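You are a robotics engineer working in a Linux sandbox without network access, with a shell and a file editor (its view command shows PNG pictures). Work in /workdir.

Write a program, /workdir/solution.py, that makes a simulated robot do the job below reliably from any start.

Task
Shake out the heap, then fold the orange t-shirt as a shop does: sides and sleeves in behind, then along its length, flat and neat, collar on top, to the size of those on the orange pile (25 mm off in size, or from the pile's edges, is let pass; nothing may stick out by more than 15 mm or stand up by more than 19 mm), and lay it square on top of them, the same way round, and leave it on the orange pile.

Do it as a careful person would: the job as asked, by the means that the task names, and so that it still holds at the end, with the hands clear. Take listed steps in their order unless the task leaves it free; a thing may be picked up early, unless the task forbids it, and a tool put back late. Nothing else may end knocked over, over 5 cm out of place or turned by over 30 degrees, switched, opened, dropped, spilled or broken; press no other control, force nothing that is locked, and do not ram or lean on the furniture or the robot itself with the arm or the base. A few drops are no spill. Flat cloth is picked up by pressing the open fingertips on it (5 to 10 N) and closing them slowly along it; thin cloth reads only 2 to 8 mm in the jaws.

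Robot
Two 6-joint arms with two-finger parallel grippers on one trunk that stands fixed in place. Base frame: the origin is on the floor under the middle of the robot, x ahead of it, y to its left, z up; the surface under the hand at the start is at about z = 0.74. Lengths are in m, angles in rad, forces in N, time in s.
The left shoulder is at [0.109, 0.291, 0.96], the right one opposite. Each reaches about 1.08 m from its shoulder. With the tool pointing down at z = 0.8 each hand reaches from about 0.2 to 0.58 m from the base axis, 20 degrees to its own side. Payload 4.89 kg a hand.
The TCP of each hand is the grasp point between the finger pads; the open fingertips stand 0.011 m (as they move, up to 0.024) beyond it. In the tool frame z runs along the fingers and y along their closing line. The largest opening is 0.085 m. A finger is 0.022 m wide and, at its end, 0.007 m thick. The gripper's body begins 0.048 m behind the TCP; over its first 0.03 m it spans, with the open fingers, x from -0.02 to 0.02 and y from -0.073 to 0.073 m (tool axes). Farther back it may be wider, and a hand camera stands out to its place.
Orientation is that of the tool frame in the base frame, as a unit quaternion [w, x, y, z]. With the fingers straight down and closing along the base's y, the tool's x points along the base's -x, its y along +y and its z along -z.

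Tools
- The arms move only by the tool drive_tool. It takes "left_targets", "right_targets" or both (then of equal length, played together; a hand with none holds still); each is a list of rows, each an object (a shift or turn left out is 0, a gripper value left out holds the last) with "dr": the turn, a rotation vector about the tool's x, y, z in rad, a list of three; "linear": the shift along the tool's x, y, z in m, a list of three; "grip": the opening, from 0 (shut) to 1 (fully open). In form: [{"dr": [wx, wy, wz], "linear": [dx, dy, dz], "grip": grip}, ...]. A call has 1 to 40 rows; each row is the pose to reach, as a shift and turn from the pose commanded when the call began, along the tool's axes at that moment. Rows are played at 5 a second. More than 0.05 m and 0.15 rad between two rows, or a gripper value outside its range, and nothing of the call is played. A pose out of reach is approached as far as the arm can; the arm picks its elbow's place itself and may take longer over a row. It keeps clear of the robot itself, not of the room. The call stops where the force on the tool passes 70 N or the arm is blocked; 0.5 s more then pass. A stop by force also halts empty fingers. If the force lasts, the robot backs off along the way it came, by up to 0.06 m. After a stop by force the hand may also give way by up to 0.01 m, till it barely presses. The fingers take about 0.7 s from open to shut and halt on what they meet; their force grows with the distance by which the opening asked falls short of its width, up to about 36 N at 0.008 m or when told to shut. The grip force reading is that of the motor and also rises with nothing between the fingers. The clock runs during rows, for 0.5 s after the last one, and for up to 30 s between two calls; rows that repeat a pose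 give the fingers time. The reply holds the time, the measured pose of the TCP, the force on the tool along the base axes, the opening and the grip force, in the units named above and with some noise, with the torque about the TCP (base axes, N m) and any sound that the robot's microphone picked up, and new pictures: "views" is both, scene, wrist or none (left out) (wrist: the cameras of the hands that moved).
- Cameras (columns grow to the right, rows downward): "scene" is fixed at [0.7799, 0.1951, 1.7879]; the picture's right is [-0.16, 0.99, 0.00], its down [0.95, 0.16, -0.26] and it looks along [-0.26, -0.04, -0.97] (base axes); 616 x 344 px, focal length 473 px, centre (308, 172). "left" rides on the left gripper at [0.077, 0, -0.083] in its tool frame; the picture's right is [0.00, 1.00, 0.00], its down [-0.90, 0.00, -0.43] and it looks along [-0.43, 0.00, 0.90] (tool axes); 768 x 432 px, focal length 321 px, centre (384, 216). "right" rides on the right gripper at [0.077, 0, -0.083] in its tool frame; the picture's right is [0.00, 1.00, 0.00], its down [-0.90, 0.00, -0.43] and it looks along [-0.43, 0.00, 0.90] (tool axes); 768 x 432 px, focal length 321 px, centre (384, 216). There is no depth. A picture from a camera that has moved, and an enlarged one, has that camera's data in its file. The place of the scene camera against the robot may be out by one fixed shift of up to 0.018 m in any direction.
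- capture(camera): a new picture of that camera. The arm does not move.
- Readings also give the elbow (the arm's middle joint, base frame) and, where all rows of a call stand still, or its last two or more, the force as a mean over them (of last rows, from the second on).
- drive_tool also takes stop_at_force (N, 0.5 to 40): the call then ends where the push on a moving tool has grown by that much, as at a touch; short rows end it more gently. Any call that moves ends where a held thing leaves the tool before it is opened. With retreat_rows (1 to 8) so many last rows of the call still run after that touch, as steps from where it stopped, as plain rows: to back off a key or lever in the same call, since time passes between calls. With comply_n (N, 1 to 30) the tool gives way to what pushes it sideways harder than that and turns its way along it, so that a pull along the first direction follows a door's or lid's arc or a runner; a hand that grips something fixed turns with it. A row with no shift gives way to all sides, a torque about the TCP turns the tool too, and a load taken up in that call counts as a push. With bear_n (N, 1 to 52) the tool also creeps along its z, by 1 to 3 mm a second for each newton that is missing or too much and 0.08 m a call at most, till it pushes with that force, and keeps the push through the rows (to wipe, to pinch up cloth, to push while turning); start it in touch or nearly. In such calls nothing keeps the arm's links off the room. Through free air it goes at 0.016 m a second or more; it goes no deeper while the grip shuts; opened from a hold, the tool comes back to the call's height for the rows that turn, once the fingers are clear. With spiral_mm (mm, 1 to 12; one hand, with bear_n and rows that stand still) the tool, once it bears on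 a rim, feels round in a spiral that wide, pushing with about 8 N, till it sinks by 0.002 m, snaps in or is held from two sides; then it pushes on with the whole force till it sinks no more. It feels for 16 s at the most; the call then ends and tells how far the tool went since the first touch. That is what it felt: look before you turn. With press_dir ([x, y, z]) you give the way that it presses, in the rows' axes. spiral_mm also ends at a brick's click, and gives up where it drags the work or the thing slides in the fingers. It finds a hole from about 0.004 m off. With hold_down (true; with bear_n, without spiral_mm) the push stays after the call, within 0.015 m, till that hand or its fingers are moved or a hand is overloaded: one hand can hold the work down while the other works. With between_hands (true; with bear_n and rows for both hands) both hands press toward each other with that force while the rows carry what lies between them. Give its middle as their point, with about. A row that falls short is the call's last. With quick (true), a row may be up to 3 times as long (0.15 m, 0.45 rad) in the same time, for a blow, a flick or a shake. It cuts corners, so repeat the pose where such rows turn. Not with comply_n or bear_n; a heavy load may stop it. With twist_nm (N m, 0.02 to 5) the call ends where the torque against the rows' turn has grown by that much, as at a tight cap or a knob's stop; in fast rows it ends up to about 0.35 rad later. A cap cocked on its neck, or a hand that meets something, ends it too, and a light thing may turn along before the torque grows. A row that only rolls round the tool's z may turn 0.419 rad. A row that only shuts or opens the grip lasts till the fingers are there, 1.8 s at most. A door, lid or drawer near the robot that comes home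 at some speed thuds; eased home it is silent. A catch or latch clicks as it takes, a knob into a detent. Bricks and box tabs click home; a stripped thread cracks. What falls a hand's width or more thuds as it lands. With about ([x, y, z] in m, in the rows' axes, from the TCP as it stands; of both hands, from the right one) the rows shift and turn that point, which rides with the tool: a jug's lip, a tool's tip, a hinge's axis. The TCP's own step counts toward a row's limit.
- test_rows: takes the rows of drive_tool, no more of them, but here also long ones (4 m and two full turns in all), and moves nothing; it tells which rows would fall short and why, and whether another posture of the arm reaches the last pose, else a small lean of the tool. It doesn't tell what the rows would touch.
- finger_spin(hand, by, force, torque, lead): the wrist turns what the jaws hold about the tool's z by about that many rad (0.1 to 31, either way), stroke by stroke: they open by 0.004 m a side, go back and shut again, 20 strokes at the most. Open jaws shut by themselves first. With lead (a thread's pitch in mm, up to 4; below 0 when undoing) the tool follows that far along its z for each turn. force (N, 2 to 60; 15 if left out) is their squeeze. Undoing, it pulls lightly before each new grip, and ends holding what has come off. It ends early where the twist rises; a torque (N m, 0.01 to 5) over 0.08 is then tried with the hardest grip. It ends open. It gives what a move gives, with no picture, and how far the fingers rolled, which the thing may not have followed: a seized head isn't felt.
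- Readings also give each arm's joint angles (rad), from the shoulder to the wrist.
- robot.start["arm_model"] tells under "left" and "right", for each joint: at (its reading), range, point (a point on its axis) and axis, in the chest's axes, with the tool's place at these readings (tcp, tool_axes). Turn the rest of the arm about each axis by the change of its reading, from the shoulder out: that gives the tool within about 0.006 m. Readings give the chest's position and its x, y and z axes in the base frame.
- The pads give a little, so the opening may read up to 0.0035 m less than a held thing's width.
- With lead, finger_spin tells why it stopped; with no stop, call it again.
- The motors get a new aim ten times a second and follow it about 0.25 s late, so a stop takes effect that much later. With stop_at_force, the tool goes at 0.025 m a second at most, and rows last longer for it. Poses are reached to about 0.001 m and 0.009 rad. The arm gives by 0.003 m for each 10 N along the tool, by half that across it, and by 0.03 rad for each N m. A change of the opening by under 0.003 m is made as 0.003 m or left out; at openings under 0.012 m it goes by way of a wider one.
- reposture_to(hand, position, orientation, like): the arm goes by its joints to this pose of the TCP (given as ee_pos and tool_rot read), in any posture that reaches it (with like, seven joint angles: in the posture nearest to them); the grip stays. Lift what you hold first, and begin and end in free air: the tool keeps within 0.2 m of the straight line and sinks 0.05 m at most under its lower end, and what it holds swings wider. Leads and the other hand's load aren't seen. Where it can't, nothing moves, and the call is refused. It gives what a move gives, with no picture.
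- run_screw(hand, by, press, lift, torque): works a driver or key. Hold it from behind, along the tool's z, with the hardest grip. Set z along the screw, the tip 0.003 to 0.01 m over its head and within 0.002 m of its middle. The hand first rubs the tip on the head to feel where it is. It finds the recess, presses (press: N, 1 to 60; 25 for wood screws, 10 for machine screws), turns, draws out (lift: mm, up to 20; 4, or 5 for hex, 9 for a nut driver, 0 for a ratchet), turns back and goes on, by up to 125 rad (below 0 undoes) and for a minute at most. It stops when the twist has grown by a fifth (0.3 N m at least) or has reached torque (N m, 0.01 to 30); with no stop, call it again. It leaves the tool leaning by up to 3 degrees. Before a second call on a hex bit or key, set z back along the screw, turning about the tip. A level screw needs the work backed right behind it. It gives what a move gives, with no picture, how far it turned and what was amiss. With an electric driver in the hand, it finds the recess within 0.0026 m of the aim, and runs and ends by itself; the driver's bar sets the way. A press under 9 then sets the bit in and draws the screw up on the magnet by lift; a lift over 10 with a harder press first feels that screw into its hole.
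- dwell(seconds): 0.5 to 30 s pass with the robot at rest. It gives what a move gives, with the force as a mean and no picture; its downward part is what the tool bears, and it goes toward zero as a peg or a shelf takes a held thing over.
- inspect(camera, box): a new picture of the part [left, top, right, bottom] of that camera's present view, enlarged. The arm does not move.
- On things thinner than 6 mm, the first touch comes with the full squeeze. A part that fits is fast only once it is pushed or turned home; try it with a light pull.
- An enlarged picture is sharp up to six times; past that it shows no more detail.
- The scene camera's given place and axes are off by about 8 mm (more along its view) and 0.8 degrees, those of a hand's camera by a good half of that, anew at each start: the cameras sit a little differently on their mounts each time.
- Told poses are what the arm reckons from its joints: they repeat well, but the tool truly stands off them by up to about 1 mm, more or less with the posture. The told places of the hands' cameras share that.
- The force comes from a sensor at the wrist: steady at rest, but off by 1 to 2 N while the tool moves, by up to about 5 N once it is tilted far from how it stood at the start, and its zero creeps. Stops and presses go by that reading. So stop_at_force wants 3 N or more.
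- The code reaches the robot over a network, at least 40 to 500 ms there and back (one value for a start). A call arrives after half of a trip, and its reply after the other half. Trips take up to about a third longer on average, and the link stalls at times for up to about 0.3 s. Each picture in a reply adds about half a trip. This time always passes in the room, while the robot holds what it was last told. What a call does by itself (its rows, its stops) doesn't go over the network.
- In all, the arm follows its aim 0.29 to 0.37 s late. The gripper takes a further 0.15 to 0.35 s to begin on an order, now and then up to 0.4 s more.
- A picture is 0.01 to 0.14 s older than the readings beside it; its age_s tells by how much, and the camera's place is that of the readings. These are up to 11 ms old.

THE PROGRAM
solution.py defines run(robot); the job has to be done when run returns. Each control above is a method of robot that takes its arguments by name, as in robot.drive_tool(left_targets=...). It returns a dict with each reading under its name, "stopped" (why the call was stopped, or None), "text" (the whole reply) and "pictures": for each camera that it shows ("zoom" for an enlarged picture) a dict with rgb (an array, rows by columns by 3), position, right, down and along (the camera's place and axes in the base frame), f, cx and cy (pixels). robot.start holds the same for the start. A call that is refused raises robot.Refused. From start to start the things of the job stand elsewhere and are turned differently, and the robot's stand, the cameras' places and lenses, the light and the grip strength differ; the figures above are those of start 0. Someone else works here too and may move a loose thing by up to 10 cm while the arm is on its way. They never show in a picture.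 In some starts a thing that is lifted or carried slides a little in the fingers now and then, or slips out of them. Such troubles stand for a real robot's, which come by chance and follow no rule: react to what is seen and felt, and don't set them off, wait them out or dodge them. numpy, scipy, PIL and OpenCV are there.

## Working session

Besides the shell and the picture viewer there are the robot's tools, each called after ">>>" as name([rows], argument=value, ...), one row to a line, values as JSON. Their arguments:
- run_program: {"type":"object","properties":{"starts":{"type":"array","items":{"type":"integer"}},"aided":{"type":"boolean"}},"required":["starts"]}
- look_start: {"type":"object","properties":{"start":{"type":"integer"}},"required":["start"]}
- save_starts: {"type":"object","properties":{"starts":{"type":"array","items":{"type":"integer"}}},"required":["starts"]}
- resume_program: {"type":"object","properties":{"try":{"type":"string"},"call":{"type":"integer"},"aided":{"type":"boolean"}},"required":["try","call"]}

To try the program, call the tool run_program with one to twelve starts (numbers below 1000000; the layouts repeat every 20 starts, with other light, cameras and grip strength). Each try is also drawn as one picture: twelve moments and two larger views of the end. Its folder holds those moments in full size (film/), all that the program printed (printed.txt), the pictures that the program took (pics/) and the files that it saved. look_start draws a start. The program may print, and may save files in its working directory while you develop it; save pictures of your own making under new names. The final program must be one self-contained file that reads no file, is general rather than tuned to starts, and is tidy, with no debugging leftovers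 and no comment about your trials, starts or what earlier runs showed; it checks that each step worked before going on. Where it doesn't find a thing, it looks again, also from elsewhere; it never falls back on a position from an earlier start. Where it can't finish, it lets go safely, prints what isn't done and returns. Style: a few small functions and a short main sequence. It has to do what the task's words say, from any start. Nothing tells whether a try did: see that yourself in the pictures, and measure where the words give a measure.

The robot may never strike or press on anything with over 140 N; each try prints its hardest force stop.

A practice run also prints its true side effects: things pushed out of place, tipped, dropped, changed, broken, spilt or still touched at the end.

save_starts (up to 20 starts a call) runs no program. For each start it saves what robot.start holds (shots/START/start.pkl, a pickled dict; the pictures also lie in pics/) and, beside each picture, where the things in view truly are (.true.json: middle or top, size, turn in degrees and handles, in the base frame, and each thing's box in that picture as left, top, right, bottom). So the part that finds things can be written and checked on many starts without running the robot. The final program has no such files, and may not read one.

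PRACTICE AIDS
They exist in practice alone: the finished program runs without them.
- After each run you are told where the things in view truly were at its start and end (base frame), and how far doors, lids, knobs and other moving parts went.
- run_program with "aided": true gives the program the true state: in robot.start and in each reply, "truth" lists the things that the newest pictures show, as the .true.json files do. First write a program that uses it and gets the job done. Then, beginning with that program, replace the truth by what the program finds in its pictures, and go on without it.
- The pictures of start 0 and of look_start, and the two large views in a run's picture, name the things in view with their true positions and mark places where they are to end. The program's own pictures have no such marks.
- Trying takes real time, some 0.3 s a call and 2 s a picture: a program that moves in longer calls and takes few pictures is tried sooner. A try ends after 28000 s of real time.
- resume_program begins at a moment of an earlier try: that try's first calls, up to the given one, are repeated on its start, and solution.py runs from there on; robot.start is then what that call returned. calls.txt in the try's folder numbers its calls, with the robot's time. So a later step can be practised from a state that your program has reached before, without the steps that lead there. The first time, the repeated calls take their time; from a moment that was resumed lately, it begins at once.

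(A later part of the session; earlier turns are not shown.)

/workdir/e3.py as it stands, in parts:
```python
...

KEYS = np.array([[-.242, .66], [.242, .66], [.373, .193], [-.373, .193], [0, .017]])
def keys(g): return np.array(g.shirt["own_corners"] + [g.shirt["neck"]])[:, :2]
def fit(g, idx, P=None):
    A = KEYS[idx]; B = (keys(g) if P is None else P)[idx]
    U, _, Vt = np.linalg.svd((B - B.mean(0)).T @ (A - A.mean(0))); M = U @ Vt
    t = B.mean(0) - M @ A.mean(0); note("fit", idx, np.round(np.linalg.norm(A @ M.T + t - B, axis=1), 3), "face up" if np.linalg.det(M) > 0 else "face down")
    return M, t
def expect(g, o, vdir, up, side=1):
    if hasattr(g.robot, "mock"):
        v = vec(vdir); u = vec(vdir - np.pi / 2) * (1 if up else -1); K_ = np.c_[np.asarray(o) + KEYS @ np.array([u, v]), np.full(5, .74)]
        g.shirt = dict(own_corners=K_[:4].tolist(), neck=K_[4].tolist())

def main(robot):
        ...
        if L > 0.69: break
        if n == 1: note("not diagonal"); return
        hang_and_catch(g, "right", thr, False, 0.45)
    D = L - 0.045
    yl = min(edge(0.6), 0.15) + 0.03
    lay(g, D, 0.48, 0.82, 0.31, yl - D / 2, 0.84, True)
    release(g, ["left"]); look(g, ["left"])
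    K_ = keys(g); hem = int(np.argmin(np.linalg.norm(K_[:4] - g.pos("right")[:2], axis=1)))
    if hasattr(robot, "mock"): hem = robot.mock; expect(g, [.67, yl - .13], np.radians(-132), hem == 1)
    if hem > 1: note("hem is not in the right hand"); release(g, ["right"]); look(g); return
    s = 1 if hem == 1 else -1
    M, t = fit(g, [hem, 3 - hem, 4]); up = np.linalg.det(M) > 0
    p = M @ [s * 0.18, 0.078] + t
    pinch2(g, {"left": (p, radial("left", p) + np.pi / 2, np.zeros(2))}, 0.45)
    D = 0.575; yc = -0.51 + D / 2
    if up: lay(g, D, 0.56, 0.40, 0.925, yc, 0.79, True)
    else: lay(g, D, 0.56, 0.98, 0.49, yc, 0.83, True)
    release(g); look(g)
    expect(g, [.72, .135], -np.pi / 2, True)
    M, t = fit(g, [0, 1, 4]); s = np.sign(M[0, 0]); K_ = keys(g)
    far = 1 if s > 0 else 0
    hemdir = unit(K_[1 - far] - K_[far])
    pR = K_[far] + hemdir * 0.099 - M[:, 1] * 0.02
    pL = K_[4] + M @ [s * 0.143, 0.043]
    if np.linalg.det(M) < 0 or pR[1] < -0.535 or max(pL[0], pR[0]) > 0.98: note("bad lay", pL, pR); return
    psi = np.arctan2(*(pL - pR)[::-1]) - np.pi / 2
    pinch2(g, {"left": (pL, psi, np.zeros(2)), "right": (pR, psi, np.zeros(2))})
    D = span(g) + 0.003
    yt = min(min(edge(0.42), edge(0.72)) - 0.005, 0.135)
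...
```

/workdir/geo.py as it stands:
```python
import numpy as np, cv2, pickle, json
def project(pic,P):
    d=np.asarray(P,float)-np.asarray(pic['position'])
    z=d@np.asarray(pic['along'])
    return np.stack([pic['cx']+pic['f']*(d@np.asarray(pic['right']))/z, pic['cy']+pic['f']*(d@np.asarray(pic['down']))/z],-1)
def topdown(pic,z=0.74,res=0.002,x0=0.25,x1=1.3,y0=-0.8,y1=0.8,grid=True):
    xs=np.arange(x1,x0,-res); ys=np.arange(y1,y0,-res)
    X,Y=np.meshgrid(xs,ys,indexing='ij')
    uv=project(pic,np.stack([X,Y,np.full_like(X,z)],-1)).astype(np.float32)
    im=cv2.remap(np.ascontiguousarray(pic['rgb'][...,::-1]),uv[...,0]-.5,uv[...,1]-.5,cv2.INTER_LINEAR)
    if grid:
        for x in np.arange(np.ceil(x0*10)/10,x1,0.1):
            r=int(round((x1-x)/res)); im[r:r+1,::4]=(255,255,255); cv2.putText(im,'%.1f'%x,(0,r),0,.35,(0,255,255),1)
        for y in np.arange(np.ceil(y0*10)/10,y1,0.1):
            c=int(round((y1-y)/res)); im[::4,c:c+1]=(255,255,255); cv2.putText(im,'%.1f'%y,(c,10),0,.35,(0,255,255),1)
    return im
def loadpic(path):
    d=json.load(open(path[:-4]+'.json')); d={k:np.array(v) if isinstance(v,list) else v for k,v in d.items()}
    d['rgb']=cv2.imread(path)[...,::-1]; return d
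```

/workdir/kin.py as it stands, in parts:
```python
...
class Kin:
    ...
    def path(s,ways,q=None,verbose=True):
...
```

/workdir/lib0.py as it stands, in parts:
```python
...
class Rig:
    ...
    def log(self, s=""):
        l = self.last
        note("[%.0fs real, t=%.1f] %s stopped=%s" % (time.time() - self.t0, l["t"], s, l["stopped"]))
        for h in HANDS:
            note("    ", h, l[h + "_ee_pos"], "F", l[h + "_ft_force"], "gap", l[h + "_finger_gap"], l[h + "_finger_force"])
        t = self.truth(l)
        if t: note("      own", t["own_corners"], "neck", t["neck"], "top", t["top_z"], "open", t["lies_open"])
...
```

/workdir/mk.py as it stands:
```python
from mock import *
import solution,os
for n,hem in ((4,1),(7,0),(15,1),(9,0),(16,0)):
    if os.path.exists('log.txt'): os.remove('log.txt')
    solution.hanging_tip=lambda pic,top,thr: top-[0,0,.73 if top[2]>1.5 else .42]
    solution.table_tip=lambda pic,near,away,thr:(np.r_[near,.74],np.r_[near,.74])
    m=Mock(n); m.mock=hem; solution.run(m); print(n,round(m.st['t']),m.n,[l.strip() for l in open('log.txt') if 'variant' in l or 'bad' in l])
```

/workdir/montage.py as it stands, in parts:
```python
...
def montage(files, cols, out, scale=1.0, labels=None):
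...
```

View /workdir/v/a.png

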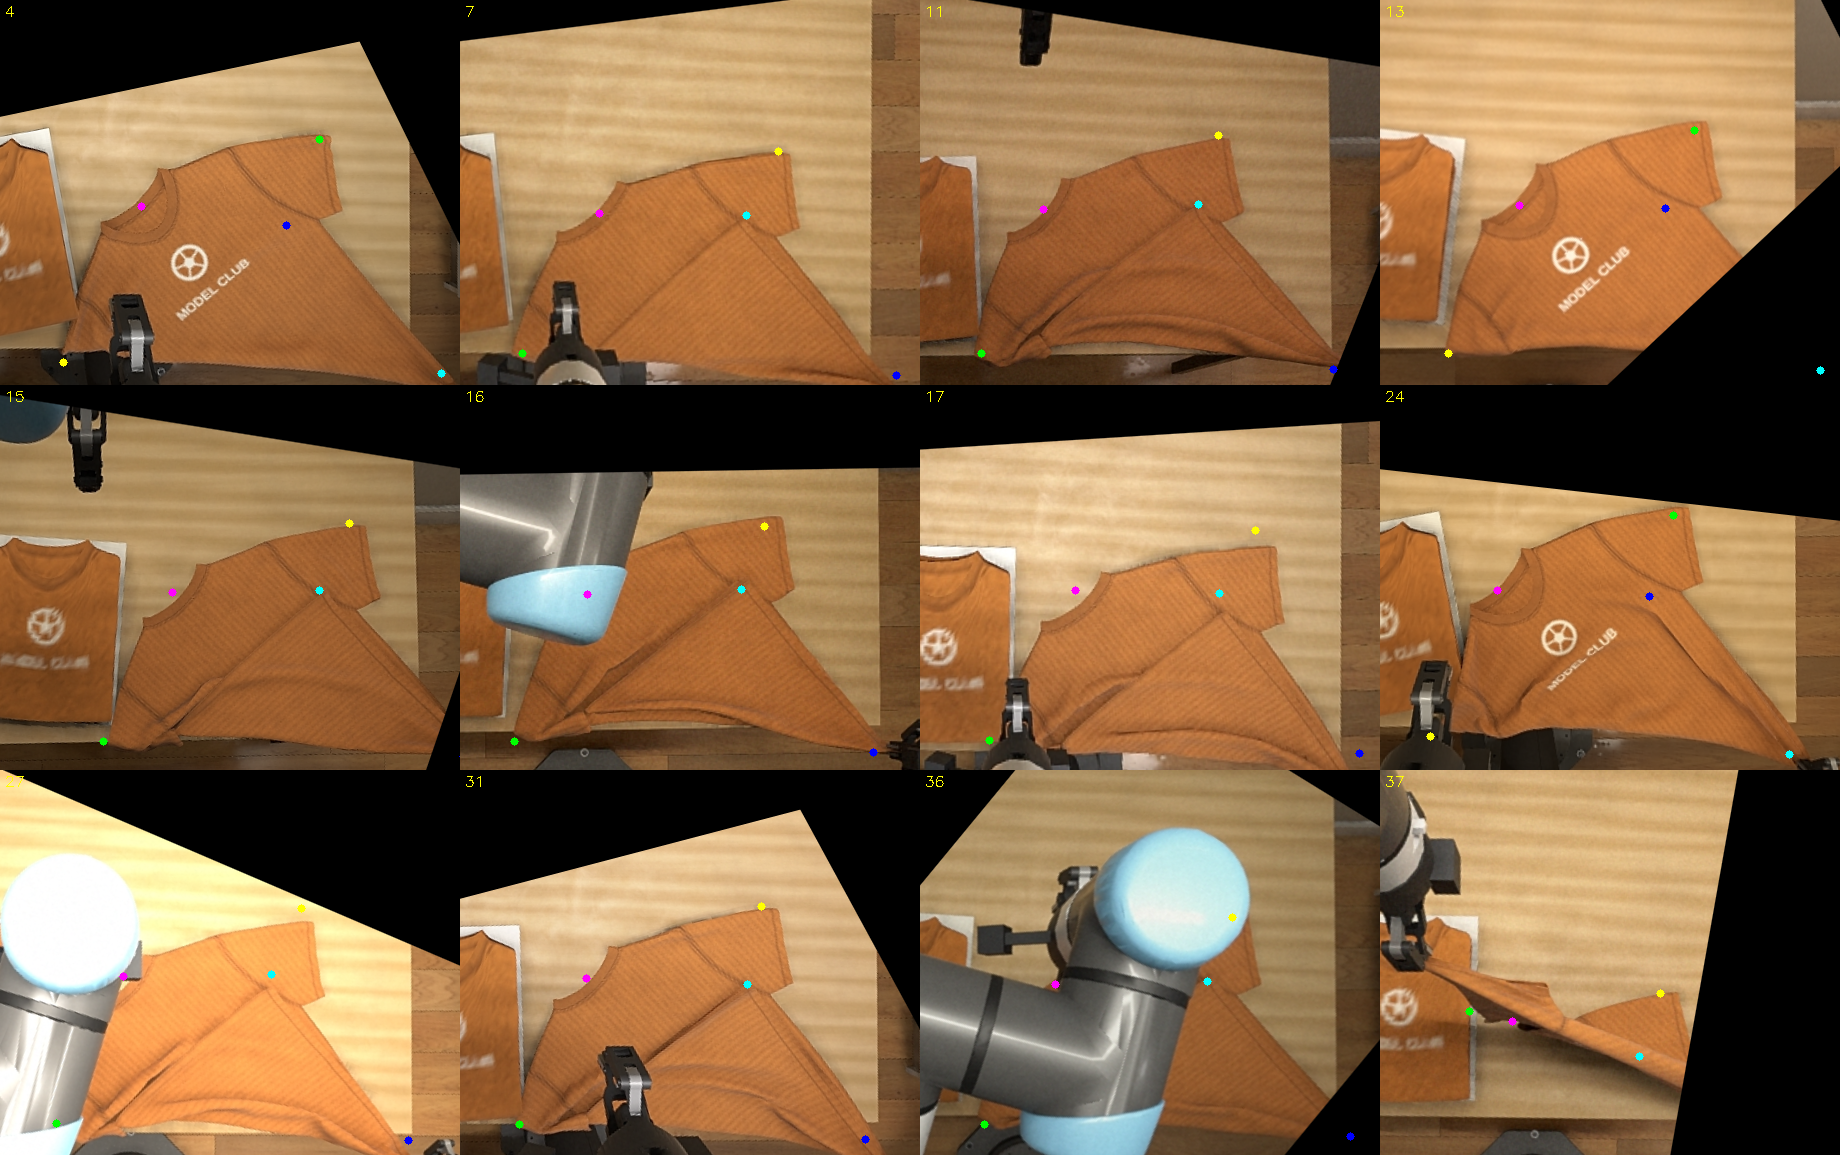

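View /workdir/v/b.png

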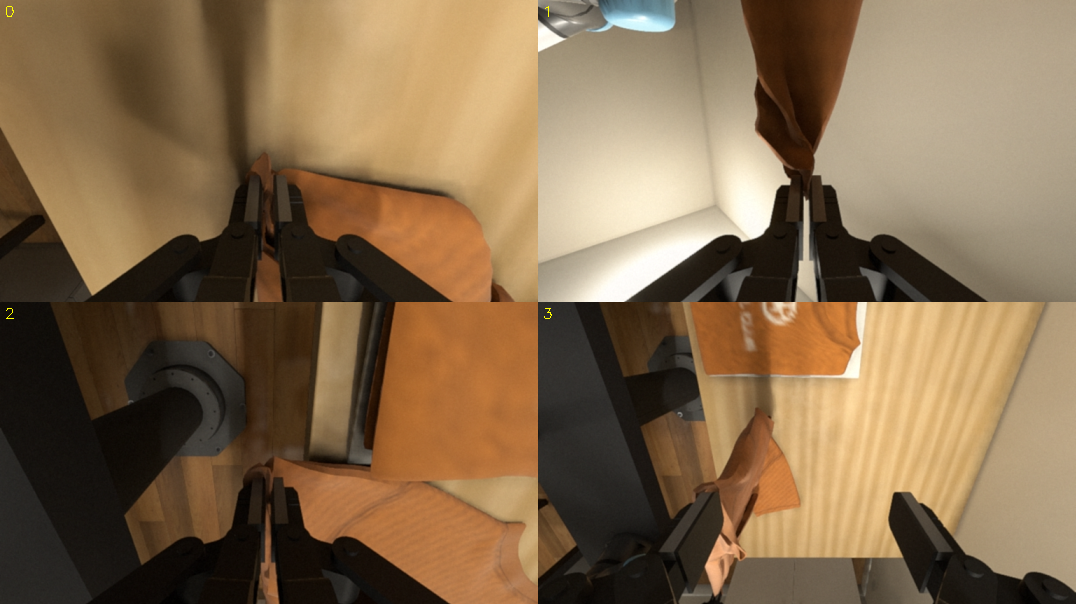

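```bash
cd /workdir; python - <<'E'
s=open('e3.py').read()
s=s.replace('hasattr(g.robot, "mock")','MOCK').replace('hasattr(robot, "mock")','MOCK')
s="MOCK = False\n"+s
open('e3.py','w').write(s)
s=open('mk.py').read()
s=s.replace("import solution,os","import solution,os\nsolution.MOCK=True")
open('mk.py','w').write(s)
E
cat lib0.py e3.py > solution.py; python mk.py 2>&1 | tail -8
python - <<'E'
# dry run of the real branches with logged truth of run 005
import sys; sys.path.insert(0,'/workdir')
import numpy as np, solution as S, re, ast
for n in (4,7):
    L=[l for l in open(f'runs/005_start{n}/log.txt') if 'own [' in l][-1]
    m=re.search(r'own (\[\[.*\]\]) neck (\[.*?\])',L)
    class G: shirt=dict(own_corners=ast.literal_eval(m[1]),neck=ast.literal_eval(m[2]))
    hem=1 if n==4 else 0; s=1 if hem==1 else -1
    M,t=S.fit(G,[hem,3-hem,4]); print(np.linalg.det(M), M@[s*.18,.078]+t)
E
tail -2 log.txt
```

```text
call 16 left short 0.000 dq 0.52 [0.62 0.12 1.25] [ 0.28  0.37  0.85  1.22  1.57 -1.29]
call 43 left short 0.009 dq 0.07 [0.64 0.25 1.03] [ 0.06  0.25  1.58  1.83  1.57 -3.05]
call 46 right short 0.000 dq 0.59 [ 0.62 -0.48  1.25] [-0.35  0.17  1.11  1.28  1.57 -1.92]
7 121 54 ['variant 1']
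15 120 54 ['variant 1']
9 111 48 ['variant 0']
call 16 left short 0.000 dq 0.52 [0.62 0.12 1.25] [ 0.28  0.37  0.85  1.22  1.57 -1.29]
16 110 48 ['variant 0']
-1.0000000000000002 [ 0.71152443 -0.14097478]
1.0000000000000004 [ 0.69739799 -0.13586429]
fit [1, 2, 4] [0.018 0.027 0.017] face down
fit [0, 3, 4] [0.008 0.02  0.019] face up
```

```bash
cd /workdir; python - <<'E'
s=open('e3.py').read()
s=s.replace("KEYS = np.array([[-.242, .66], [.242, .66], [.373, .193], [-.373, .193], [0, .017]])","KEYS = np.array([[.242, .66], [-.242, .66], [-.373, .193], [.373, .193], [0, .017]])")
s=s.replace("s = 1 if hem == 1 else -1","s = np.sign(KEYS[hem, 0])")
s=s.replace("far = 1 if s > 0 else 0","far = 0 if s > 0 else 1")
s=s.replace("np.radians(-132), hem == 1)","np.radians(-132), hem == 1)")
open('e3.py','w').write(s)
E
cat lib0.py e3.py > solution.py; python mk.py 2>&1 | tail -8
python - <<'E'
import sys; sys.path.insert(0,'/workdir')
import numpy as np, solution as S, re, ast
for n in (4,7):
    L=[l for l in open(f'runs/005_start{n}/log.txt') if 'own [' in l][-1]
    m=re.search(r'own (\[\[.*\]\]) neck (\[.*?\])',L)
    class G: shirt=dict(own_corners=ast.literal_eval(m[1]),neck=ast.literal_eval(m[2]))
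    hem=1 if n==4 else 0; s=np.sign(S.KEYS[hem,0])
    M,t=S.fit(G,[hem,3-hem,4]); print(np.linalg.det(M), M@[s*.18,.078]+t)
E
tail -2 log.txt
```

```text
call 16 left short 0.000 dq 0.52 [0.62 0.12 1.25] [ 0.28  0.37  0.85  1.22  1.57 -1.29]
call 43 left short 0.009 dq 0.07 [0.64 0.25 1.03] [ 0.06  0.25  1.58  1.83  1.57 -3.05]
call 46 right short 0.000 dq 0.59 [ 0.62 -0.48  1.25] [-0.35  0.17  1.11  1.28  1.57 -1.92]
7 121 54 ['variant 1']
15 121 54 ['variant 1']
9 112 48 ['variant 0']
call 16 left short 0.000 dq 0.52 [0.62 0.12 1.25] [ 0.28  0.37  0.85  1.22  1.57 -1.29]
16 110 48 ['variant 0']
1.0000000000000002 [ 0.71152443 -0.14097478]
-1.0000000000000004 [ 0.69739799 -0.13586429]
fit [1, 2, 4] [0.018 0.027 0.017] face up
fit [0, 3, 4] [0.008 0.02  0.019] face down
```

>>> run_program(starts=[4,7,11,13,15,16,17,24,27,31,33,44], aided=true)

```text
start 4: the program ran to its end; ended at 157 s after 50 calls; force stops 0; side effects: none; picture: runs/006_start4/film.png
truly, at the start (base frame, m): orange pile top [0.579, 0.306, 0.79], turned -80.0 degrees; orange t-shirt middle [0.6, -0.087, 0.784], its own corners (two of the hem, then the upper outer ends) [[0.506, -0.095, 0.743], [0.61, -0.069, 0.742], [0.519, -0.212, 0.752], [0.531, -0.028, 0.741]], the middle of its top edge [0.709, -0.119, 0.744], 12% lying open; folded orange t-shirt middle [0.573, 0.301, 0.775], turned -79.0 degrees; folded orange t-shirt middle [0.586, 0.315, 0.755], turned -81.0 degrees; shirt board middle [0.579, 0.306, 0.743], turned -80.0 degrees; polishing cloth middle [0.715, 0.607, 0.759], its own corners [[0.86, 0.567, 0.741], [0.738, 0.556, 0.741], [0.621, 0.708, 0.758], [0.713, 0.57, 0.782]], 23% lying open
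truly, at the end (base frame, m): orange pile top [0.579, 0.306, 0.79], turned -80.0 degrees; orange t-shirt middle [0.572, 0.298, 0.797], its own corners (two of the hem, then the upper outer ends) [[0.748, 0.339, 0.787], [0.683, 0.246, 0.789], [0.618, 0.205, 0.803], [0.43, 0.502, 0.756]], the middle of its top edge [0.66, 0.317, 0.82], 32% lying open; folded orange t-shirt middle [0.573, 0.301, 0.775], turned -79.0 degrees; folded orange t-shirt middle [0.586, 0.315, 0.755], turned -81.0 degrees; shirt board middle [0.579, 0.306, 0.743], turned -80.0 degrees

start 7: the program ran to its end; ended at 75 s after 23 calls; force stops 0; side effects: ts shirt is still touched; picture: runs/006_start7/film.png
truly, at the start (base frame, m): orange pile top [0.583, 0.347, 0.79], turned -84.0 degrees; orange t-shirt middle [0.616, -0.132, 0.784], its own corners (two of the hem, then the upper outer ends) [[0.71, -0.124, 0.743], [0.606, -0.151, 0.742], [0.697, -0.007, 0.752], [0.685, -0.192, 0.741]], the middle of its top edge [0.507, -0.101, 0.744], 12% lying open; folded orange t-shirt middle [0.577, 0.342, 0.775], turned -83.0 degrees; folded orange t-shirt middle [0.592, 0.355, 0.755], turned -85.0 degrees; shirt board middle [0.583, 0.347, 0.743], turned -84.0 degrees
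truly, at the end (base frame, m): orange pile top [0.583, 0.347, 0.79], turned -84.0 degrees; orange t-shirt middle [0.455, -0.183, 0.758], its own corners (two of the hem, then the upper outer ends) [[0.314, -0.502, 0.865], [0.606, -0.285, 0.746], [0.341, 0.181, 0.702], [0.721, -0.36, 0.743]], the middle of its top edge [0.631, 0.004, 0.742], 59% lying open
    return self._answer()
           ~~~~~~~~~~~~^^
Refused: row 1 steps farther than a row can; nothing moved

start 11: the program ran to its end; ended at 190 s after 56 calls; force stops 1, the hardest at 80 N; side effects: none; picture: runs/006_start11/film.png
truly, at the start (base frame, m): orange pile top [0.558, 0.331, 0.79], turned -89.0 degrees; orange t-shirt middle [0.616, -0.133, 0.784], its own corners (two of the hem, then the upper outer ends) [[0.71, -0.125, 0.743], [0.606, -0.151, 0.742], [0.697, -0.007, 0.752], [0.685, -0.192, 0.741]], the middle of its top edge [0.507, -0.101, 0.744], 12% lying open; folded orange t-shirt middle [0.551, 0.327, 0.775], turned -87.0 degrees; folded orange t-shirt middle [0.567, 0.334, 0.755], turned -90.0 degrees; shirt board middle [0.558, 0.331, 0.743], turned -89.0 degrees; polishing cloth middle [0.715, 0.607, 0.759], its own corners [[0.86, 0.567, 0.741], [0.738, 0.556, 0.741], [0.621, 0.708, 0.758], [0.714, 0.569, 0.782]], 23% lying open
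truly, at the end (base frame, m): orange pile top [0.558, 0.331, 0.79], turned -89.0 degrees; orange t-shirt middle [0.606, 0.179, 0.781], its own corners (two of the hem, then the upper outer ends) [[0.527, -0.021, 0.756], [0.804, 0.145, 0.742], [0.547, 0.302, 0.786], [0.706, 0.157, 0.741]], the middle of its top edge [0.418, 0.281, 0.787], 29% lying open; folded orange t-shirt middle [0.551, 0.327, 0.775], turned -87.0 degrees; folded orange t-shirt middle [0.567, 0.334, 0.755], turned -90.0 degrees; shirt board middle [0.558, 0.331, 0.743], turned -89.0 degrees

start 13: the program ran to its end; ended at 168 s after 50 calls; force stops 0; side effects: none; picture: runs/006_start13/film.png
truly, at the start (base frame, m): orange pile top [0.594, 0.293, 0.79], turned -97.0 degrees; orange t-shirt middle [0.6, -0.087, 0.784], its own corners (two of the hem, then the upper outer ends) [[0.506, -0.095, 0.743], [0.61, -0.069, 0.742], [0.519, -0.213, 0.752], [0.531, -0.028, 0.741]], the middle of its top edge [0.709, -0.119, 0.744], 12% lying open; folded orange t-shirt middle [0.588, 0.289, 0.775], turned -96.0 degrees; polishing cloth middle [0.715, 0.607, 0.759], its own corners [[0.86, 0.567, 0.741], [0.738, 0.556, 0.741], [0.621, 0.708, 0.758], [0.714, 0.569, 0.782]], 23% lying open; folded orange t-shirt middle [0.604, 0.287, 0.755], turned -99.0 degrees; shirt board middle [0.594, 0.293, 0.743], turned -97.0 degrees
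truly, at the end (base frame, m): orange pile top [0.594, 0.293, 0.79], turned -97.0 degrees; orange t-shirt middle [0.586, 0.26, 0.8], its own corners (two of the hem, then the upper outer ends) [[0.718, 0.219, 0.799], [0.684, 0.125, 0.742], [0.546, 0.143, 0.792], [0.546, 0.397, 0.805]], the middle of its top edge [0.647, 0.277, 0.823], 25% lying open; folded orange t-shirt middle [0.588, 0.289, 0.775], turned -96.0 degrees; folded orange t-shirt middle [0.604, 0.287, 0.755], turned -99.0 degrees; shirt board middle [0.594, 0.293, 0.743], turned -97.0 degrees

start 15: the program ran to its end; ended at 191 s after 56 calls; force stops 0; side effects: none; picture: runs/006_start15/film.png
truly, at the start (base frame, m): orange pile top [0.577, 0.22, 0.79], turned -95.0 degrees; orange t-shirt middle [0.616, -0.133, 0.784], its own corners (two of the hem, then the upper outer ends) [[0.71, -0.125, 0.743], [0.606, -0.151, 0.742], [0.697, -0.007, 0.752], [0.685, -0.192, 0.741]], the middle of its top edge [0.507, -0.101, 0.744], 12% lying open; folded orange t-shirt middle [0.57, 0.217, 0.775], turned -94.0 degrees; folded orange t-shirt middle [0.587, 0.215, 0.755], turned -96.0 degrees; shirt board middle [0.577, 0.22, 0.743], turned -95.0 degrees
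truly, at the end (base frame, m): orange pile top [0.577, 0.22, 0.79], turned -95.0 degrees; orange t-shirt middle [0.556, 0.221, 0.797], its own corners (two of the hem, then the upper outer ends) [[0.669, 0.377, 0.742], [0.694, 0.169, 0.792], [0.643, 0.155, 0.794], [0.606, 0.301, 0.79]], the middle of its top edge [0.728, 0.194, 0.787], 31% lying open; folded orange t-shirt middle [0.57, 0.217, 0.775], turned -94.0 degrees; folded orange t-shirt middle [0.586, 0.215, 0.755], turned -96.0 degrees; shirt board middle [0.577, 0.22, 0.743], turned -95.0 degrees

start 16: the program ran to its end; ended at 159 s after 50 calls; force stops 1, the hardest at 104 N; side effects: none; picture: runs/006_start16/film.png
truly, at the start (base frame, m): orange pile top [0.572, 0.356, 0.79], turned -94.0 degrees; orange t-shirt middle [0.616, -0.133, 0.784], its own corners (two of the hem, then the upper outer ends) [[0.71, -0.125, 0.743], [0.606, -0.151, 0.742], [0.697, -0.007, 0.752], [0.685, -0.192, 0.741]], the middle of its top edge [0.507, -0.101, 0.744], 12% lying open; folded orange t-shirt middle [0.565, 0.352, 0.775], turned -93.0 degrees; folded orange t-shirt middle [0.582, 0.351, 0.755], turned -96.0 degrees; shirt board middle [0.572, 0.356, 0.743], turned -94.0 degrees; polishing cloth middle [0.715, 0.607, 0.759], its own corners [[0.86, 0.567, 0.741], [0.738, 0.556, 0.741], [0.621, 0.708, 0.758], [0.714, 0.569, 0.782]], 23% lying open
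truly, at the end (base frame, m): orange pile top [0.572, 0.356, 0.79], turned -94.0 degrees; orange t-shirt middle [0.531, 0.398, 0.792], its own corners (two of the hem, then the upper outer ends) [[0.631, 0.555, 0.753], [0.379, 0.589, 0.742], [0.508, 0.334, 0.817], [0.53, 0.229, 0.786]], the middle of its top edge [0.581, 0.225, 0.798], 30% lying open; folded orange t-shirt middle [0.565, 0.352, 0.775], turned -93.0 degrees; folded orange t-shirt middle [0.582, 0.351, 0.755], turned -96.0 degrees; shirt board middle [0.572, 0.356, 0.743], turned -94.0 degrees

start 17: the program ran to its end; ended at 141 s after 50 calls; force stops 1, the hardest at 94 N; side effects: none; picture: runs/006_start17/film.png
truly, at the start (base frame, m): orange pile top [0.567, 0.266, 0.79], turned -90.0 degrees; orange t-shirt middle [0.616, -0.133, 0.784], its own corners (two of the hem, then the upper outer ends) [[0.71, -0.125, 0.743], [0.606, -0.151, 0.742], [0.697, -0.007, 0.752], [0.685, -0.192, 0.741]], the middle of its top edge [0.507, -0.101, 0.744], 12% lying open; folded orange t-shirt middle [0.561, 0.262, 0.775], turned -89.0 degrees; folded orange t-shirt middle [0.578, 0.267, 0.755], turned -92.0 degrees; shirt board middle [0.567, 0.266, 0.743], turned -90.0 degrees; polishing cloth middle [0.715, 0.607, 0.759], its own corners [[0.86, 0.567, 0.741], [0.738, 0.556, 0.741], [0.621, 0.708, 0.758], [0.714, 0.569, 0.782]], 23% lying open
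truly, at the end (base frame, m): orange pile top [0.567, 0.266, 0.79], turned -90.0 degrees; orange t-shirt middle [0.54, 0.386, 0.799], its own corners (two of the hem, then the upper outer ends) [[0.743, 0.428, 0.742], [0.556, 0.437, 0.806], [0.655, 0.345, 0.797], [0.605, 0.458, 0.741]], the middle of its top edge [0.504, 0.317, 0.799], 18% lying open; folded orange t-shirt middle [0.561, 0.262, 0.775], turned -89.0 degrees; folded orange t-shirt middle [0.578, 0.267, 0.755], turned -92.0 degrees; shirt board middle [0.567, 0.266, 0.743], turned -90.0 degrees

start 24: the program ran to its end; ended at 170 s after 56 calls; force stops 0; side effects: none; picture: runs/006_start24/film.png
truly, at the start (base frame, m): orange pile top [0.579, 0.306, 0.79], turned -80.0 degrees; orange t-shirt middle [0.6, -0.087, 0.784], its own corners (two of the hem, then the upper outer ends) [[0.506, -0.095, 0.743], [0.61, -0.069, 0.742], [0.519, -0.213, 0.752], [0.531, -0.028, 0.741]], the middle of its top edge [0.709, -0.119, 0.744], 12% lying open; folded orange t-shirt middle [0.573, 0.301, 0.775], turned -79.0 degrees; folded orange t-shirt middle [0.587, 0.315, 0.755], turned -82.0 degrees; shirt board middle [0.579, 0.306, 0.743], turned -80.0 degrees
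truly, at the end (base frame, m): orange pile top [0.579, 0.306, 0.79], turned -80.0 degrees; orange t-shirt middle [0.565, 0.317, 0.791], its own corners (two of the hem, then the upper outer ends) [[0.681, 0.459, 0.787], [0.703, 0.299, 0.792], [0.685, 0.202, 0.795], [0.564, 0.512, 0.741]], the middle of its top edge [0.74, 0.36, 0.787], 34% lying open; folded orange t-shirt middle [0.573, 0.301, 0.775], turned -79.0 degrees; folded orange t-shirt middle [0.586, 0.315, 0.755], turned -82.0 degrees; shirt board middle [0.579, 0.306, 0.743], turned -80.0 degrees

start 27: the program ran to its end; ended at 176 s after 50 calls; force stops 0; side effects: none; picture: runs/006_start27/film.png
truly, at the start (base frame, m): orange pile top [0.584, 0.347, 0.79], turned -84.0 degrees; orange t-shirt middle [0.616, -0.133, 0.784], its own corners (two of the hem, then the upper outer ends) [[0.71, -0.125, 0.743], [0.606, -0.151, 0.742], [0.697, -0.007, 0.752], [0.685, -0.192, 0.741]], the middle of its top edge [0.507, -0.101, 0.744], 12% lying open; folded orange t-shirt middle [0.578, 0.342, 0.775], turned -83.0 degrees; folded orange t-shirt middle [0.592, 0.355, 0.755], turned -85.0 degrees; shirt board middle [0.584, 0.347, 0.743], turned -84.0 degrees; polishing cloth middle [0.715, 0.607, 0.759], its own corners [[0.86, 0.567, 0.741], [0.738, 0.556, 0.741], [0.621, 0.708, 0.758], [0.714, 0.569, 0.782]], 23% lying open
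truly, at the end (base frame, m): orange pile top [0.584, 0.347, 0.79], turned -84.0 degrees; orange t-shirt middle [0.598, 0.231, 0.804], its own corners (two of the hem, then the upper outer ends) [[0.642, 0.158, 0.742], [0.767, 0.216, 0.757], [0.53, 0.325, 0.789], [0.582, 0.309, 0.786]], the middle of its top edge [0.611, 0.25, 0.841], 18% lying open; folded orange t-shirt middle [0.578, 0.342, 0.775], turned -83.0 degrees; folded orange t-shirt middle [0.592, 0.355, 0.755], turned -85.0 degrees; shirt board middle [0.584, 0.347, 0.743], turned -84.0 degrees

start 31: the program ran to its end; ended at 190 s after 56 calls; force stops 0; side effects: ts shirt on the floor; picture: runs/006_start31/film.png
truly, at the start (base frame, m): orange pile top [0.558, 0.331, 0.79], turned -89.0 degrees; orange t-shirt middle [0.616, -0.132, 0.784], its own corners (two of the hem, then the upper outer ends) [[0.71, -0.124, 0.743], [0.606, -0.151, 0.742], [0.697, -0.007, 0.752], [0.685, -0.192, 0.741]], the middle of its top edge [0.507, -0.101, 0.744], 12% lying open; folded orange t-shirt middle [0.551, 0.327, 0.775], turned -87.0 degrees; folded orange t-shirt middle [0.567, 0.334, 0.755], turned -90.0 degrees; shirt board middle [0.558, 0.331, 0.743], turned -89.0 degrees
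truly, at the end (base frame, m): orange pile top [0.558, 0.331, 0.79], turned -89.0 degrees; folded orange t-shirt middle [0.551, 0.327, 0.775], turned -87.0 degrees; folded orange t-shirt middle [0.567, 0.334, 0.755], turned -90.0 degrees; shirt board middle [0.558, 0.331, 0.743], turned -89.0 degrees

start 33: the program ran to its end; ended at 177 s after 50 calls; force stops 0; side effects: none; picture: runs/006_start33/film.png
truly, at the start (base frame, m): orange pile top [0.594, 0.293, 0.79], turned -97.0 degrees; orange t-shirt middle [0.6, -0.087, 0.784], its own corners (two of the hem, then the upper outer ends) [[0.506, -0.095, 0.743], [0.61, -0.069, 0.742], [0.519, -0.213, 0.752], [0.531, -0.028, 0.741]], the middle of its top edge [0.709, -0.119, 0.744], 12% lying open; folded orange t-shirt middle [0.588, 0.289, 0.775], turned -96.0 degrees; folded orange t-shirt middle [0.604, 0.287, 0.755], turned -99.0 degrees; shirt board middle [0.594, 0.293, 0.743], turned -97.0 degrees; polishing cloth middle [0.715, 0.607, 0.759], its own corners [[0.86, 0.567, 0.741], [0.738, 0.556, 0.741], [0.621, 0.708, 0.758], [0.714, 0.569, 0.782]], 23% lying open
truly, at the end (base frame, m): orange pile top [0.594, 0.293, 0.79], turned -97.0 degrees; orange t-shirt middle [0.59, 0.272, 0.803], its own corners (two of the hem, then the upper outer ends) [[0.734, 0.244, 0.796], [0.69, 0.133, 0.751], [0.528, 0.25, 0.79], [0.576, 0.341, 0.808]], the middle of its top edge [0.721, 0.28, 0.796], 24% lying open; folded orange t-shirt middle [0.588, 0.289, 0.775], turned -96.0 degrees; folded orange t-shirt middle [0.604, 0.287, 0.755], turned -99.0 degrees; shirt board middle [0.594, 0.293, 0.743], turned -97.0 degrees

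start 44: the program ran to its end; ended at 179 s after 56 calls; force stops 0; side effects: ts shirt on the floor; picture: runs/006_start44/film.png
truly, at the start (base frame, m): orange pile top [0.579, 0.306, 0.79], turned -80.0 degrees; orange t-shirt middle [0.6, -0.087, 0.784], its own corners (two of the hem, then the upper outer ends) [[0.506, -0.095, 0.743], [0.61, -0.069, 0.742], [0.519, -0.213, 0.752], [0.531, -0.028, 0.741]], the middle of its top edge [0.709, -0.119, 0.744], 12% lying open; folded orange t-shirt middle [0.573, 0.301, 0.775], turned -79.0 degrees; folded orange t-shirt middle [0.587, 0.315, 0.755], turned -82.0 degrees; shirt board middle [0.579, 0.306, 0.743], turned -80.0 degrees; polishing cloth middle [0.715, 0.607, 0.759], its own corners [[0.86, 0.567, 0.741], [0.738, 0.556, 0.741], [0.621, 0.708, 0.758], [0.714, 0.569, 0.782]], 23% lying open
truly, at the end (base frame, m): orange pile top [0.579, 0.306, 0.79], turned -80.0 degrees; folded orange t-shirt middle [0.573, 0.301, 0.775], turned -79.0 degrees; folded orange t-shirt middle [0.587, 0.315, 0.755], turned -82.0 degrees; shirt board middle [0.579, 0.306, 0.743], turned -80.0 degrees
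```

```bash
cd /workdir; grep -v "^     \(left\|right\)" runs/006_start24/log.txt | cut -c1-190; ls runs/006_start24/pics | grep png | tr '\n' ' '
```

```text
variant 1
[137s real, t=6.7] down stopped=None
      own [[0.505, -0.097, 0.743], [0.611, -0.068, 0.741], [0.521, -0.215, 0.752], [0.53, -0.027, 0.741]] neck [0.711, -0.12, 0.744] top 0.846 open 0.12
[199s real, t=9.6] hang stopped=None
      own [[0.542, -0.072, 1.16], [0.567, -0.1, 1.125], [0.64, -0.131, 1.058], [0.545, -0.018, 1.076]] neck [0.66, -0.031, 1.13] top 1.468 open 0.09
low [ 0.62651368 -0.08845677  1.0603    ] length 0.38949999999998597
[262s real, t=13.8] laid stopped=None
      own [[0.525, -0.258, 0.747], [0.575, -0.272, 0.742], [0.642, -0.177, 0.741], [0.511, -0.124, 0.741]] neck [0.703, -0.204, 0.763] top 0.978 open 0.16
tip [ 0.52799194 -0.12921739  0.746     ] [ 0.52889192 -0.14786403  0.746     ]
[283s real, t=15.6] over stopped=None
      own [[0.525, -0.258, 0.747], [0.575, -0.272, 0.742], [0.642, -0.177, 0.741], [0.511, -0.124, 0.741]] neck [0.703, -0.204, 0.763] top 0.978 open 0.16
[381s real, t=21.5] pinched stopped=None
      own [[0.524, -0.259, 0.748], [0.575, -0.272, 0.742], [0.642, -0.177, 0.741], [0.529, -0.124, 0.741]] neck [0.703, -0.204, 0.762] top 0.978 open 0.16
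[434s real, t=23.7] swap stopped=None
      own [[0.526, -0.391, 0.848], [0.572, -0.442, 0.816], [0.635, -0.477, 0.747], [0.562, -0.055, 1.211]] neck [0.588, -0.171, 0.912] top 1.246 open 0.11
[499s real, t=27.6] hang stopped=None
      own [[0.555, -0.13, 1.157], [0.632, -0.265, 0.942], [0.571, -0.221, 1.024], [0.576, -0.16, 1.636]] neck [0.607, -0.095, 1.34] top 1.678 open 0.09
low [ 0.66229146 -0.15723992  0.93755   ] length 0.7222499999999737
[545s real, t=31.1] laid stopped=None
      own [[0.578, 0.163, 0.787], [0.585, -0.158, 0.742], [0.571, -0.024, 0.741], [0.572, 0.164, 1.265]] neck [0.601, 0.213, 0.966] top 1.308 open 0.15
tip [ 0.59129146 -0.1645      0.746     ] [ 0.5903716  -0.14172621  0.746     ]
[570s real, t=33.5] over stopped=None
      own [[0.578, 0.163, 0.787], [0.584, -0.157, 0.741], [0.571, -0.024, 0.741], [0.573, 0.164, 1.265]] neck [0.623, 0.201, 0.966] top 1.308 open 0.15
[751s real, t=41.8] pinched stopped=None
      own [[0.578, 0.163, 0.787], [0.585, -0.162, 0.741], [0.571, -0.024, 0.741], [0.572, 0.164, 1.265]] neck [0.628, 0.198, 0.966] top 1.308 open 0.15
[815s real, t=46.0] hanging stopped=None
      own [[0.54, -0.249, 0.897], [0.596, -0.528, 1.232], [0.596, -0.277, 0.747], [0.575, 0.202, 1.233]] neck [0.592, 0.062, 0.904] top 1.249 open 0.15
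[980s real, t=56.1] laid stopped=None
      own [[0.585, -0.254, 0.742], [0.324, -0.532, 0.822], [0.785, -0.284, 0.747], [0.311, 0.2, 0.81]] neck [0.63, 0.063, 0.742] top 0.832 open 0.64
[1043s real, t=60.8] looked stopped=None
      own [[0.585, -0.254, 0.742], [0.324, -0.532, 0.822], [0.785, -0.284, 0.747], [0.342, 0.195, 0.689]] neck [0.63, 0.063, 0.742] top 0.832 open 0.64
fit [1, 2, 4] [0.015 0.028 0.023] face up
[1087s real, t=64.2] over stopped=None
      own [[0.585, -0.254, 0.742], [0.324, -0.532, 0.822], [0.785, -0.284, 0.747], [0.342, 0.195, 0.689]] neck [0.63, 0.063, 0.742] top 0.832 open 0.64
[1156s real, t=68.7] pinched stopped=None
      own [[0.584, -0.252, 0.742], [0.324, -0.532, 0.822], [0.783, -0.276, 0.747], [0.342, 0.195, 0.689]] neck [0.633, 0.058, 0.745] top 0.832 open 0.62
[1210s real, t=71.7] hanging stopped=None
      own [[0.549, -0.478, 0.894], [0.539, -0.535, 1.315], [0.593, -0.029, 1.17], [0.49, 0.041, 0.81]] neck [0.538, 0.134, 1.178] top 1.331 open 0.12
[1397s real, t=80.5] laid stopped=None
      own [[0.508, -0.487, 0.745], [0.945, -0.54, 0.757], [0.852, -0.014, 0.741], [0.45, 0.043, 0.746]] neck [0.805, 0.138, 0.742] top 0.784 open 0.79
[1470s real, t=86.7] looked stopped=None
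      own [[0.509, -0.487, 0.745], [0.94, -0.537, 0.739], [0.852, -0.014, 0.741], [0.45, 0.043, 0.746]] neck [0.803, 0.143, 0.742] top 0.771 open 0.81
fit [0, 1, 4] [0.026 0.026 0.011] face up
[1497s real, t=91.9] over stopped=None
      own [[0.509, -0.487, 0.745], [0.94, -0.537, 0.739], [0.852, -0.014, 0.741], [0.45, 0.043, 0.746]] neck [0.803, 0.143, 0.742] top 0.768 open 0.81
[1581s real, t=96.0] pinched stopped=None
      own [[0.522, -0.496, 0.745], [0.939, -0.537, 0.739], [0.859, -0.015, 0.741], [0.449, 0.044, 0.745]] neck [0.816, 0.138, 0.742] top 0.769 open 0.79
[1669s real, t=99.7] hanging stopped=None
      own [[0.747, -0.599, 0.939], [0.78, -0.568, 1.139], [0.808, -0.02, 1.084], [0.768, -0.075, 0.769]] neck [0.752, 0.074, 1.119] top 1.277 open 0.11
[1809s real, t=107.3] laid stopped=None
      own [[0.688, -0.543, 0.674], [0.513, -0.568, 0.732], [0.58, -0.007, 0.751], [0.874, -0.075, 0.745]] neck [0.528, 0.078, 0.742] top 0.765 open 0.69
[1860s real, t=111.9] looked stopped=None
      own [[0.689, -0.541, 0.674], [0.512, -0.562, 0.722], [0.581, -0.007, 0.751], [0.873, -0.075, 0.745]] neck [0.529, 0.079, 0.742] top 0.775 open 0.67
fold B 0.37274999999999997 [ 0.873 -0.075] [ 0.689 -0.541]
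[1869s real, t=115.3] over stopped=None
      own [[0.689, -0.541, 0.674], [0.512, -0.562, 0.722], [0.581, -0.007, 0.751], [0.873, -0.075, 0.745]] neck [0.529, 0.079, 0.742] top 0.775 open 0.67
[1904s real, t=118.2] pinched stopped=None
      own [[0.667, -0.56, 0.69], [0.512, -0.562, 0.721], [0.583, -0.009, 0.751], [0.857, -0.081, 0.757]] neck [0.532, 0.077, 0.742] top 0.775 open 0.67
[1949s real, t=121.5] folded B stopped=None
      own [[0.69, -0.565, 0.699], [0.534, -0.56, 0.719], [0.583, -0.009, 0.751], [0.868, -0.079, 0.75]] neck [0.532, 0.077, 0.742] top 0.775 open 0.67
[1983s real, t=126.1] looked stopped=None
      own [[0.696, -0.546, 0.681], [0.532, -0.558, 0.717], [0.583, -0.009, 0.751], [0.868, -0.079, 0.75]] neck [0.532, 0.077, 0.742] top 0.775 open 0.67
[1991s real, t=129.7] over stopped=None
      own [[0.696, -0.546, 0.681], [0.532, -0.558, 0.717], [0.583, -0.009, 0.751], [0.868, -0.079, 0.75]] neck [0.532, 0.077, 0.742] top 0.773 open 0.67
[2042s real, t=132.6] pinched stopped=None
      own [[0.696, -0.547, 0.682], [0.532, -0.558, 0.717], [0.582, -0.011, 0.752], [0.862, -0.069, 0.75]] neck [0.535, 0.044, 0.746] top 0.777 open 0.64
[2104s real, t=136.1] dragged stopped=None
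      own [[0.712, -0.259, 0.742], [0.542, -0.231, 0.754], [0.488, 0.167, 0.883], [0.652, 0.185, 0.792]] neck [0.534, 0.24, 0.992] top 1.031 open 0.48
hem -0.245 fold at 0.03500000000000003
[2174s real, t=140.9] folded along stopped=None
      own [[0.711, -0.263, 0.742], [0.544, -0.236, 0.746], [0.38, -0.175, 0.741], [0.628, -0.057, 0.758]] neck [0.531, -0.241, 0.776] top 0.802 open 0.32
[2230s real, t=145.8] looked stopped=None
      own [[0.711, -0.263, 0.742], [0.544, -0.236, 0.746], [0.381, -0.175, 0.741], [0.627, -0.057, 0.758]] neck [0.521, -0.261, 0.76] top 0.788 open 0.33
[2240s real, t=149.8] over stopped=None
      own [[0.711, -0.263, 0.742], [0.544, -0.236, 0.746], [0.381, -0.175, 0.741], [0.627, -0.057, 0.758]] neck [0.521, -0.261, 0.76] top 0.786 open 0.33
[2286s real, t=152.7] pinched stopped=None
      own [[0.711, -0.263, 0.742], [0.544, -0.236, 0.746], [0.381, -0.175, 0.741], [0.625, -0.057, 0.758]] neck [0.521, -0.263, 0.762] top 0.784 open 0.31
[2387s real, t=155.6] packet hangs stopped=None
      own [[0.652, -0.054, 0.823], [0.481, -0.105, 0.876], [0.387, -0.101, 0.912], [0.725, -0.148, 0.905]] neck [0.543, -0.157, 0.832] top 1.185 open 0.11
[2479s real, t=160.5] over pile stopped=None
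      own [[0.68, 0.455, 0.83], [0.77, 0.303, 0.875], [0.794, 0.215, 0.916], [0.758, 0.526, 0.898]] neck [0.795, 0.353, 0.834] top 1.195 open 0.1
[2576s real, t=164.7] packet laid stopped=None
      own [[0.681, 0.459, 0.787], [0.702, 0.299, 0.793], [0.684, 0.202, 0.795], [0.564, 0.512, 0.741]] neck [0.74, 0.36, 0.788] top 0.837 open 0.33
[2606s real, t=169.7] end stopped=None
      own [[0.681, 0.459, 0.787], [0.703, 0.299, 0.792], [0.685, 0.202, 0.795], [0.564, 0.512, 0.741]] neck [0.74, 0.36, 0.787] top 0.837 open 0.34
000_left.png 000_right.png 000_scene.png 004_left.png 005_left.png 005_right.png 005_scene.png 007_left.png 012_right.png 013_left.png 013_right.png 013_scene.png 015_right.png 017_left.png 017_right.png 017_scene.png 021_left.png 021_right.png 021_scene.png 023_left.png 023_scene.png 026_left.png 028_left.png 028_right.png 028_scene.png 031_left.png 031_right.png 031_scene.png 033_left.png 033_right.png 033_scene.png 037_left.png 037_right.png 038_left.png 038_right.png 038_scene.png 040_left.png 040_right.png 040_scene.png 042_left.png 042_right.png 042_scene.png 045_left.png 045_right.png 047_left.png 047_right.png 047_scene.png 049_left.png 049_right.png 049_scene.png 052_left.png 052_right.png 053_left.png 053_right.png 053_scene.png 054_left.png 054_right.png 054_scene.png 056_left.png 056_right.png 056_scene.png 059_left.png 059_right.png 060_left.png 060_right.png 060_scene.png 061_left.png 061_right.png 061_scene.png 062_left.png 062_right.png 062_scene.png 064_left.png 064_right.png 064_scene.png 
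```

View /workdir/runs/006_start24/film.png

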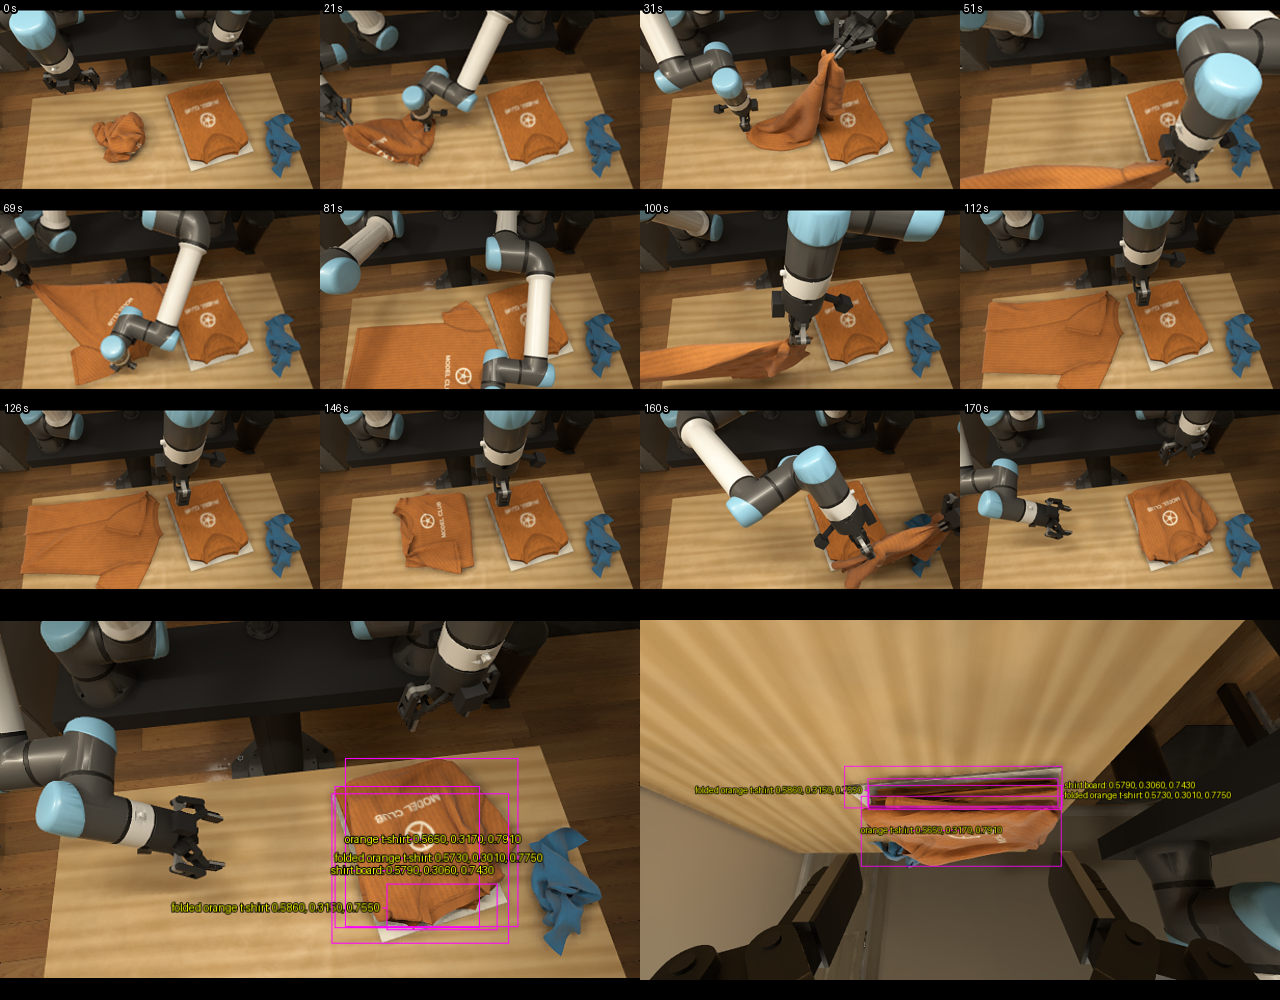

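```bash
cd /workdir; cat > st.py <<'E'
import sys,glob,os
from geo import *; from montage import *
pre,num=sys.argv[1],sys.argv[2]; cams=sys.argv[3].split(','); out=sys.argv[4] if len(sys.argv)>4 else 'v/a.png'
ims=[];lab=[]
for r in sorted(glob.glob(f'runs/{pre}_start*'),key=lambda r:int(r.split('start')[1])):
    im=None
    for c in cams:
        f=f'{r}/pics/{num}_{c}.png'
        if not os.path.exists(f): continue
        p=loadpic(f); t=topdown(p,x0=.3,x1=1.1,y0=-.62,y1=.3,res=.002,grid=False)
        if im is None: im=t
        else:
            bad=im.max(2)<60; im[bad]=t[bad]
    if im is None: continue
    for x in np.arange(.4,1.1,.1): im[int((1.1-x)/.002),::6]=255
    for y in np.arange(-.6,.3,.1): im[::6,int((.3-y)/.002)]=255
    ims.append(im); lab.append(r.split('start')[1])
montage(ims,4,out,labels=lab)
E
python st.py 006 033 left,right,scene v/a.png;  python st.py 006 042 left,right,scene v/b.png; python st.py 006 049 left,right,scene v/c.png
```

```text
(no output)
```

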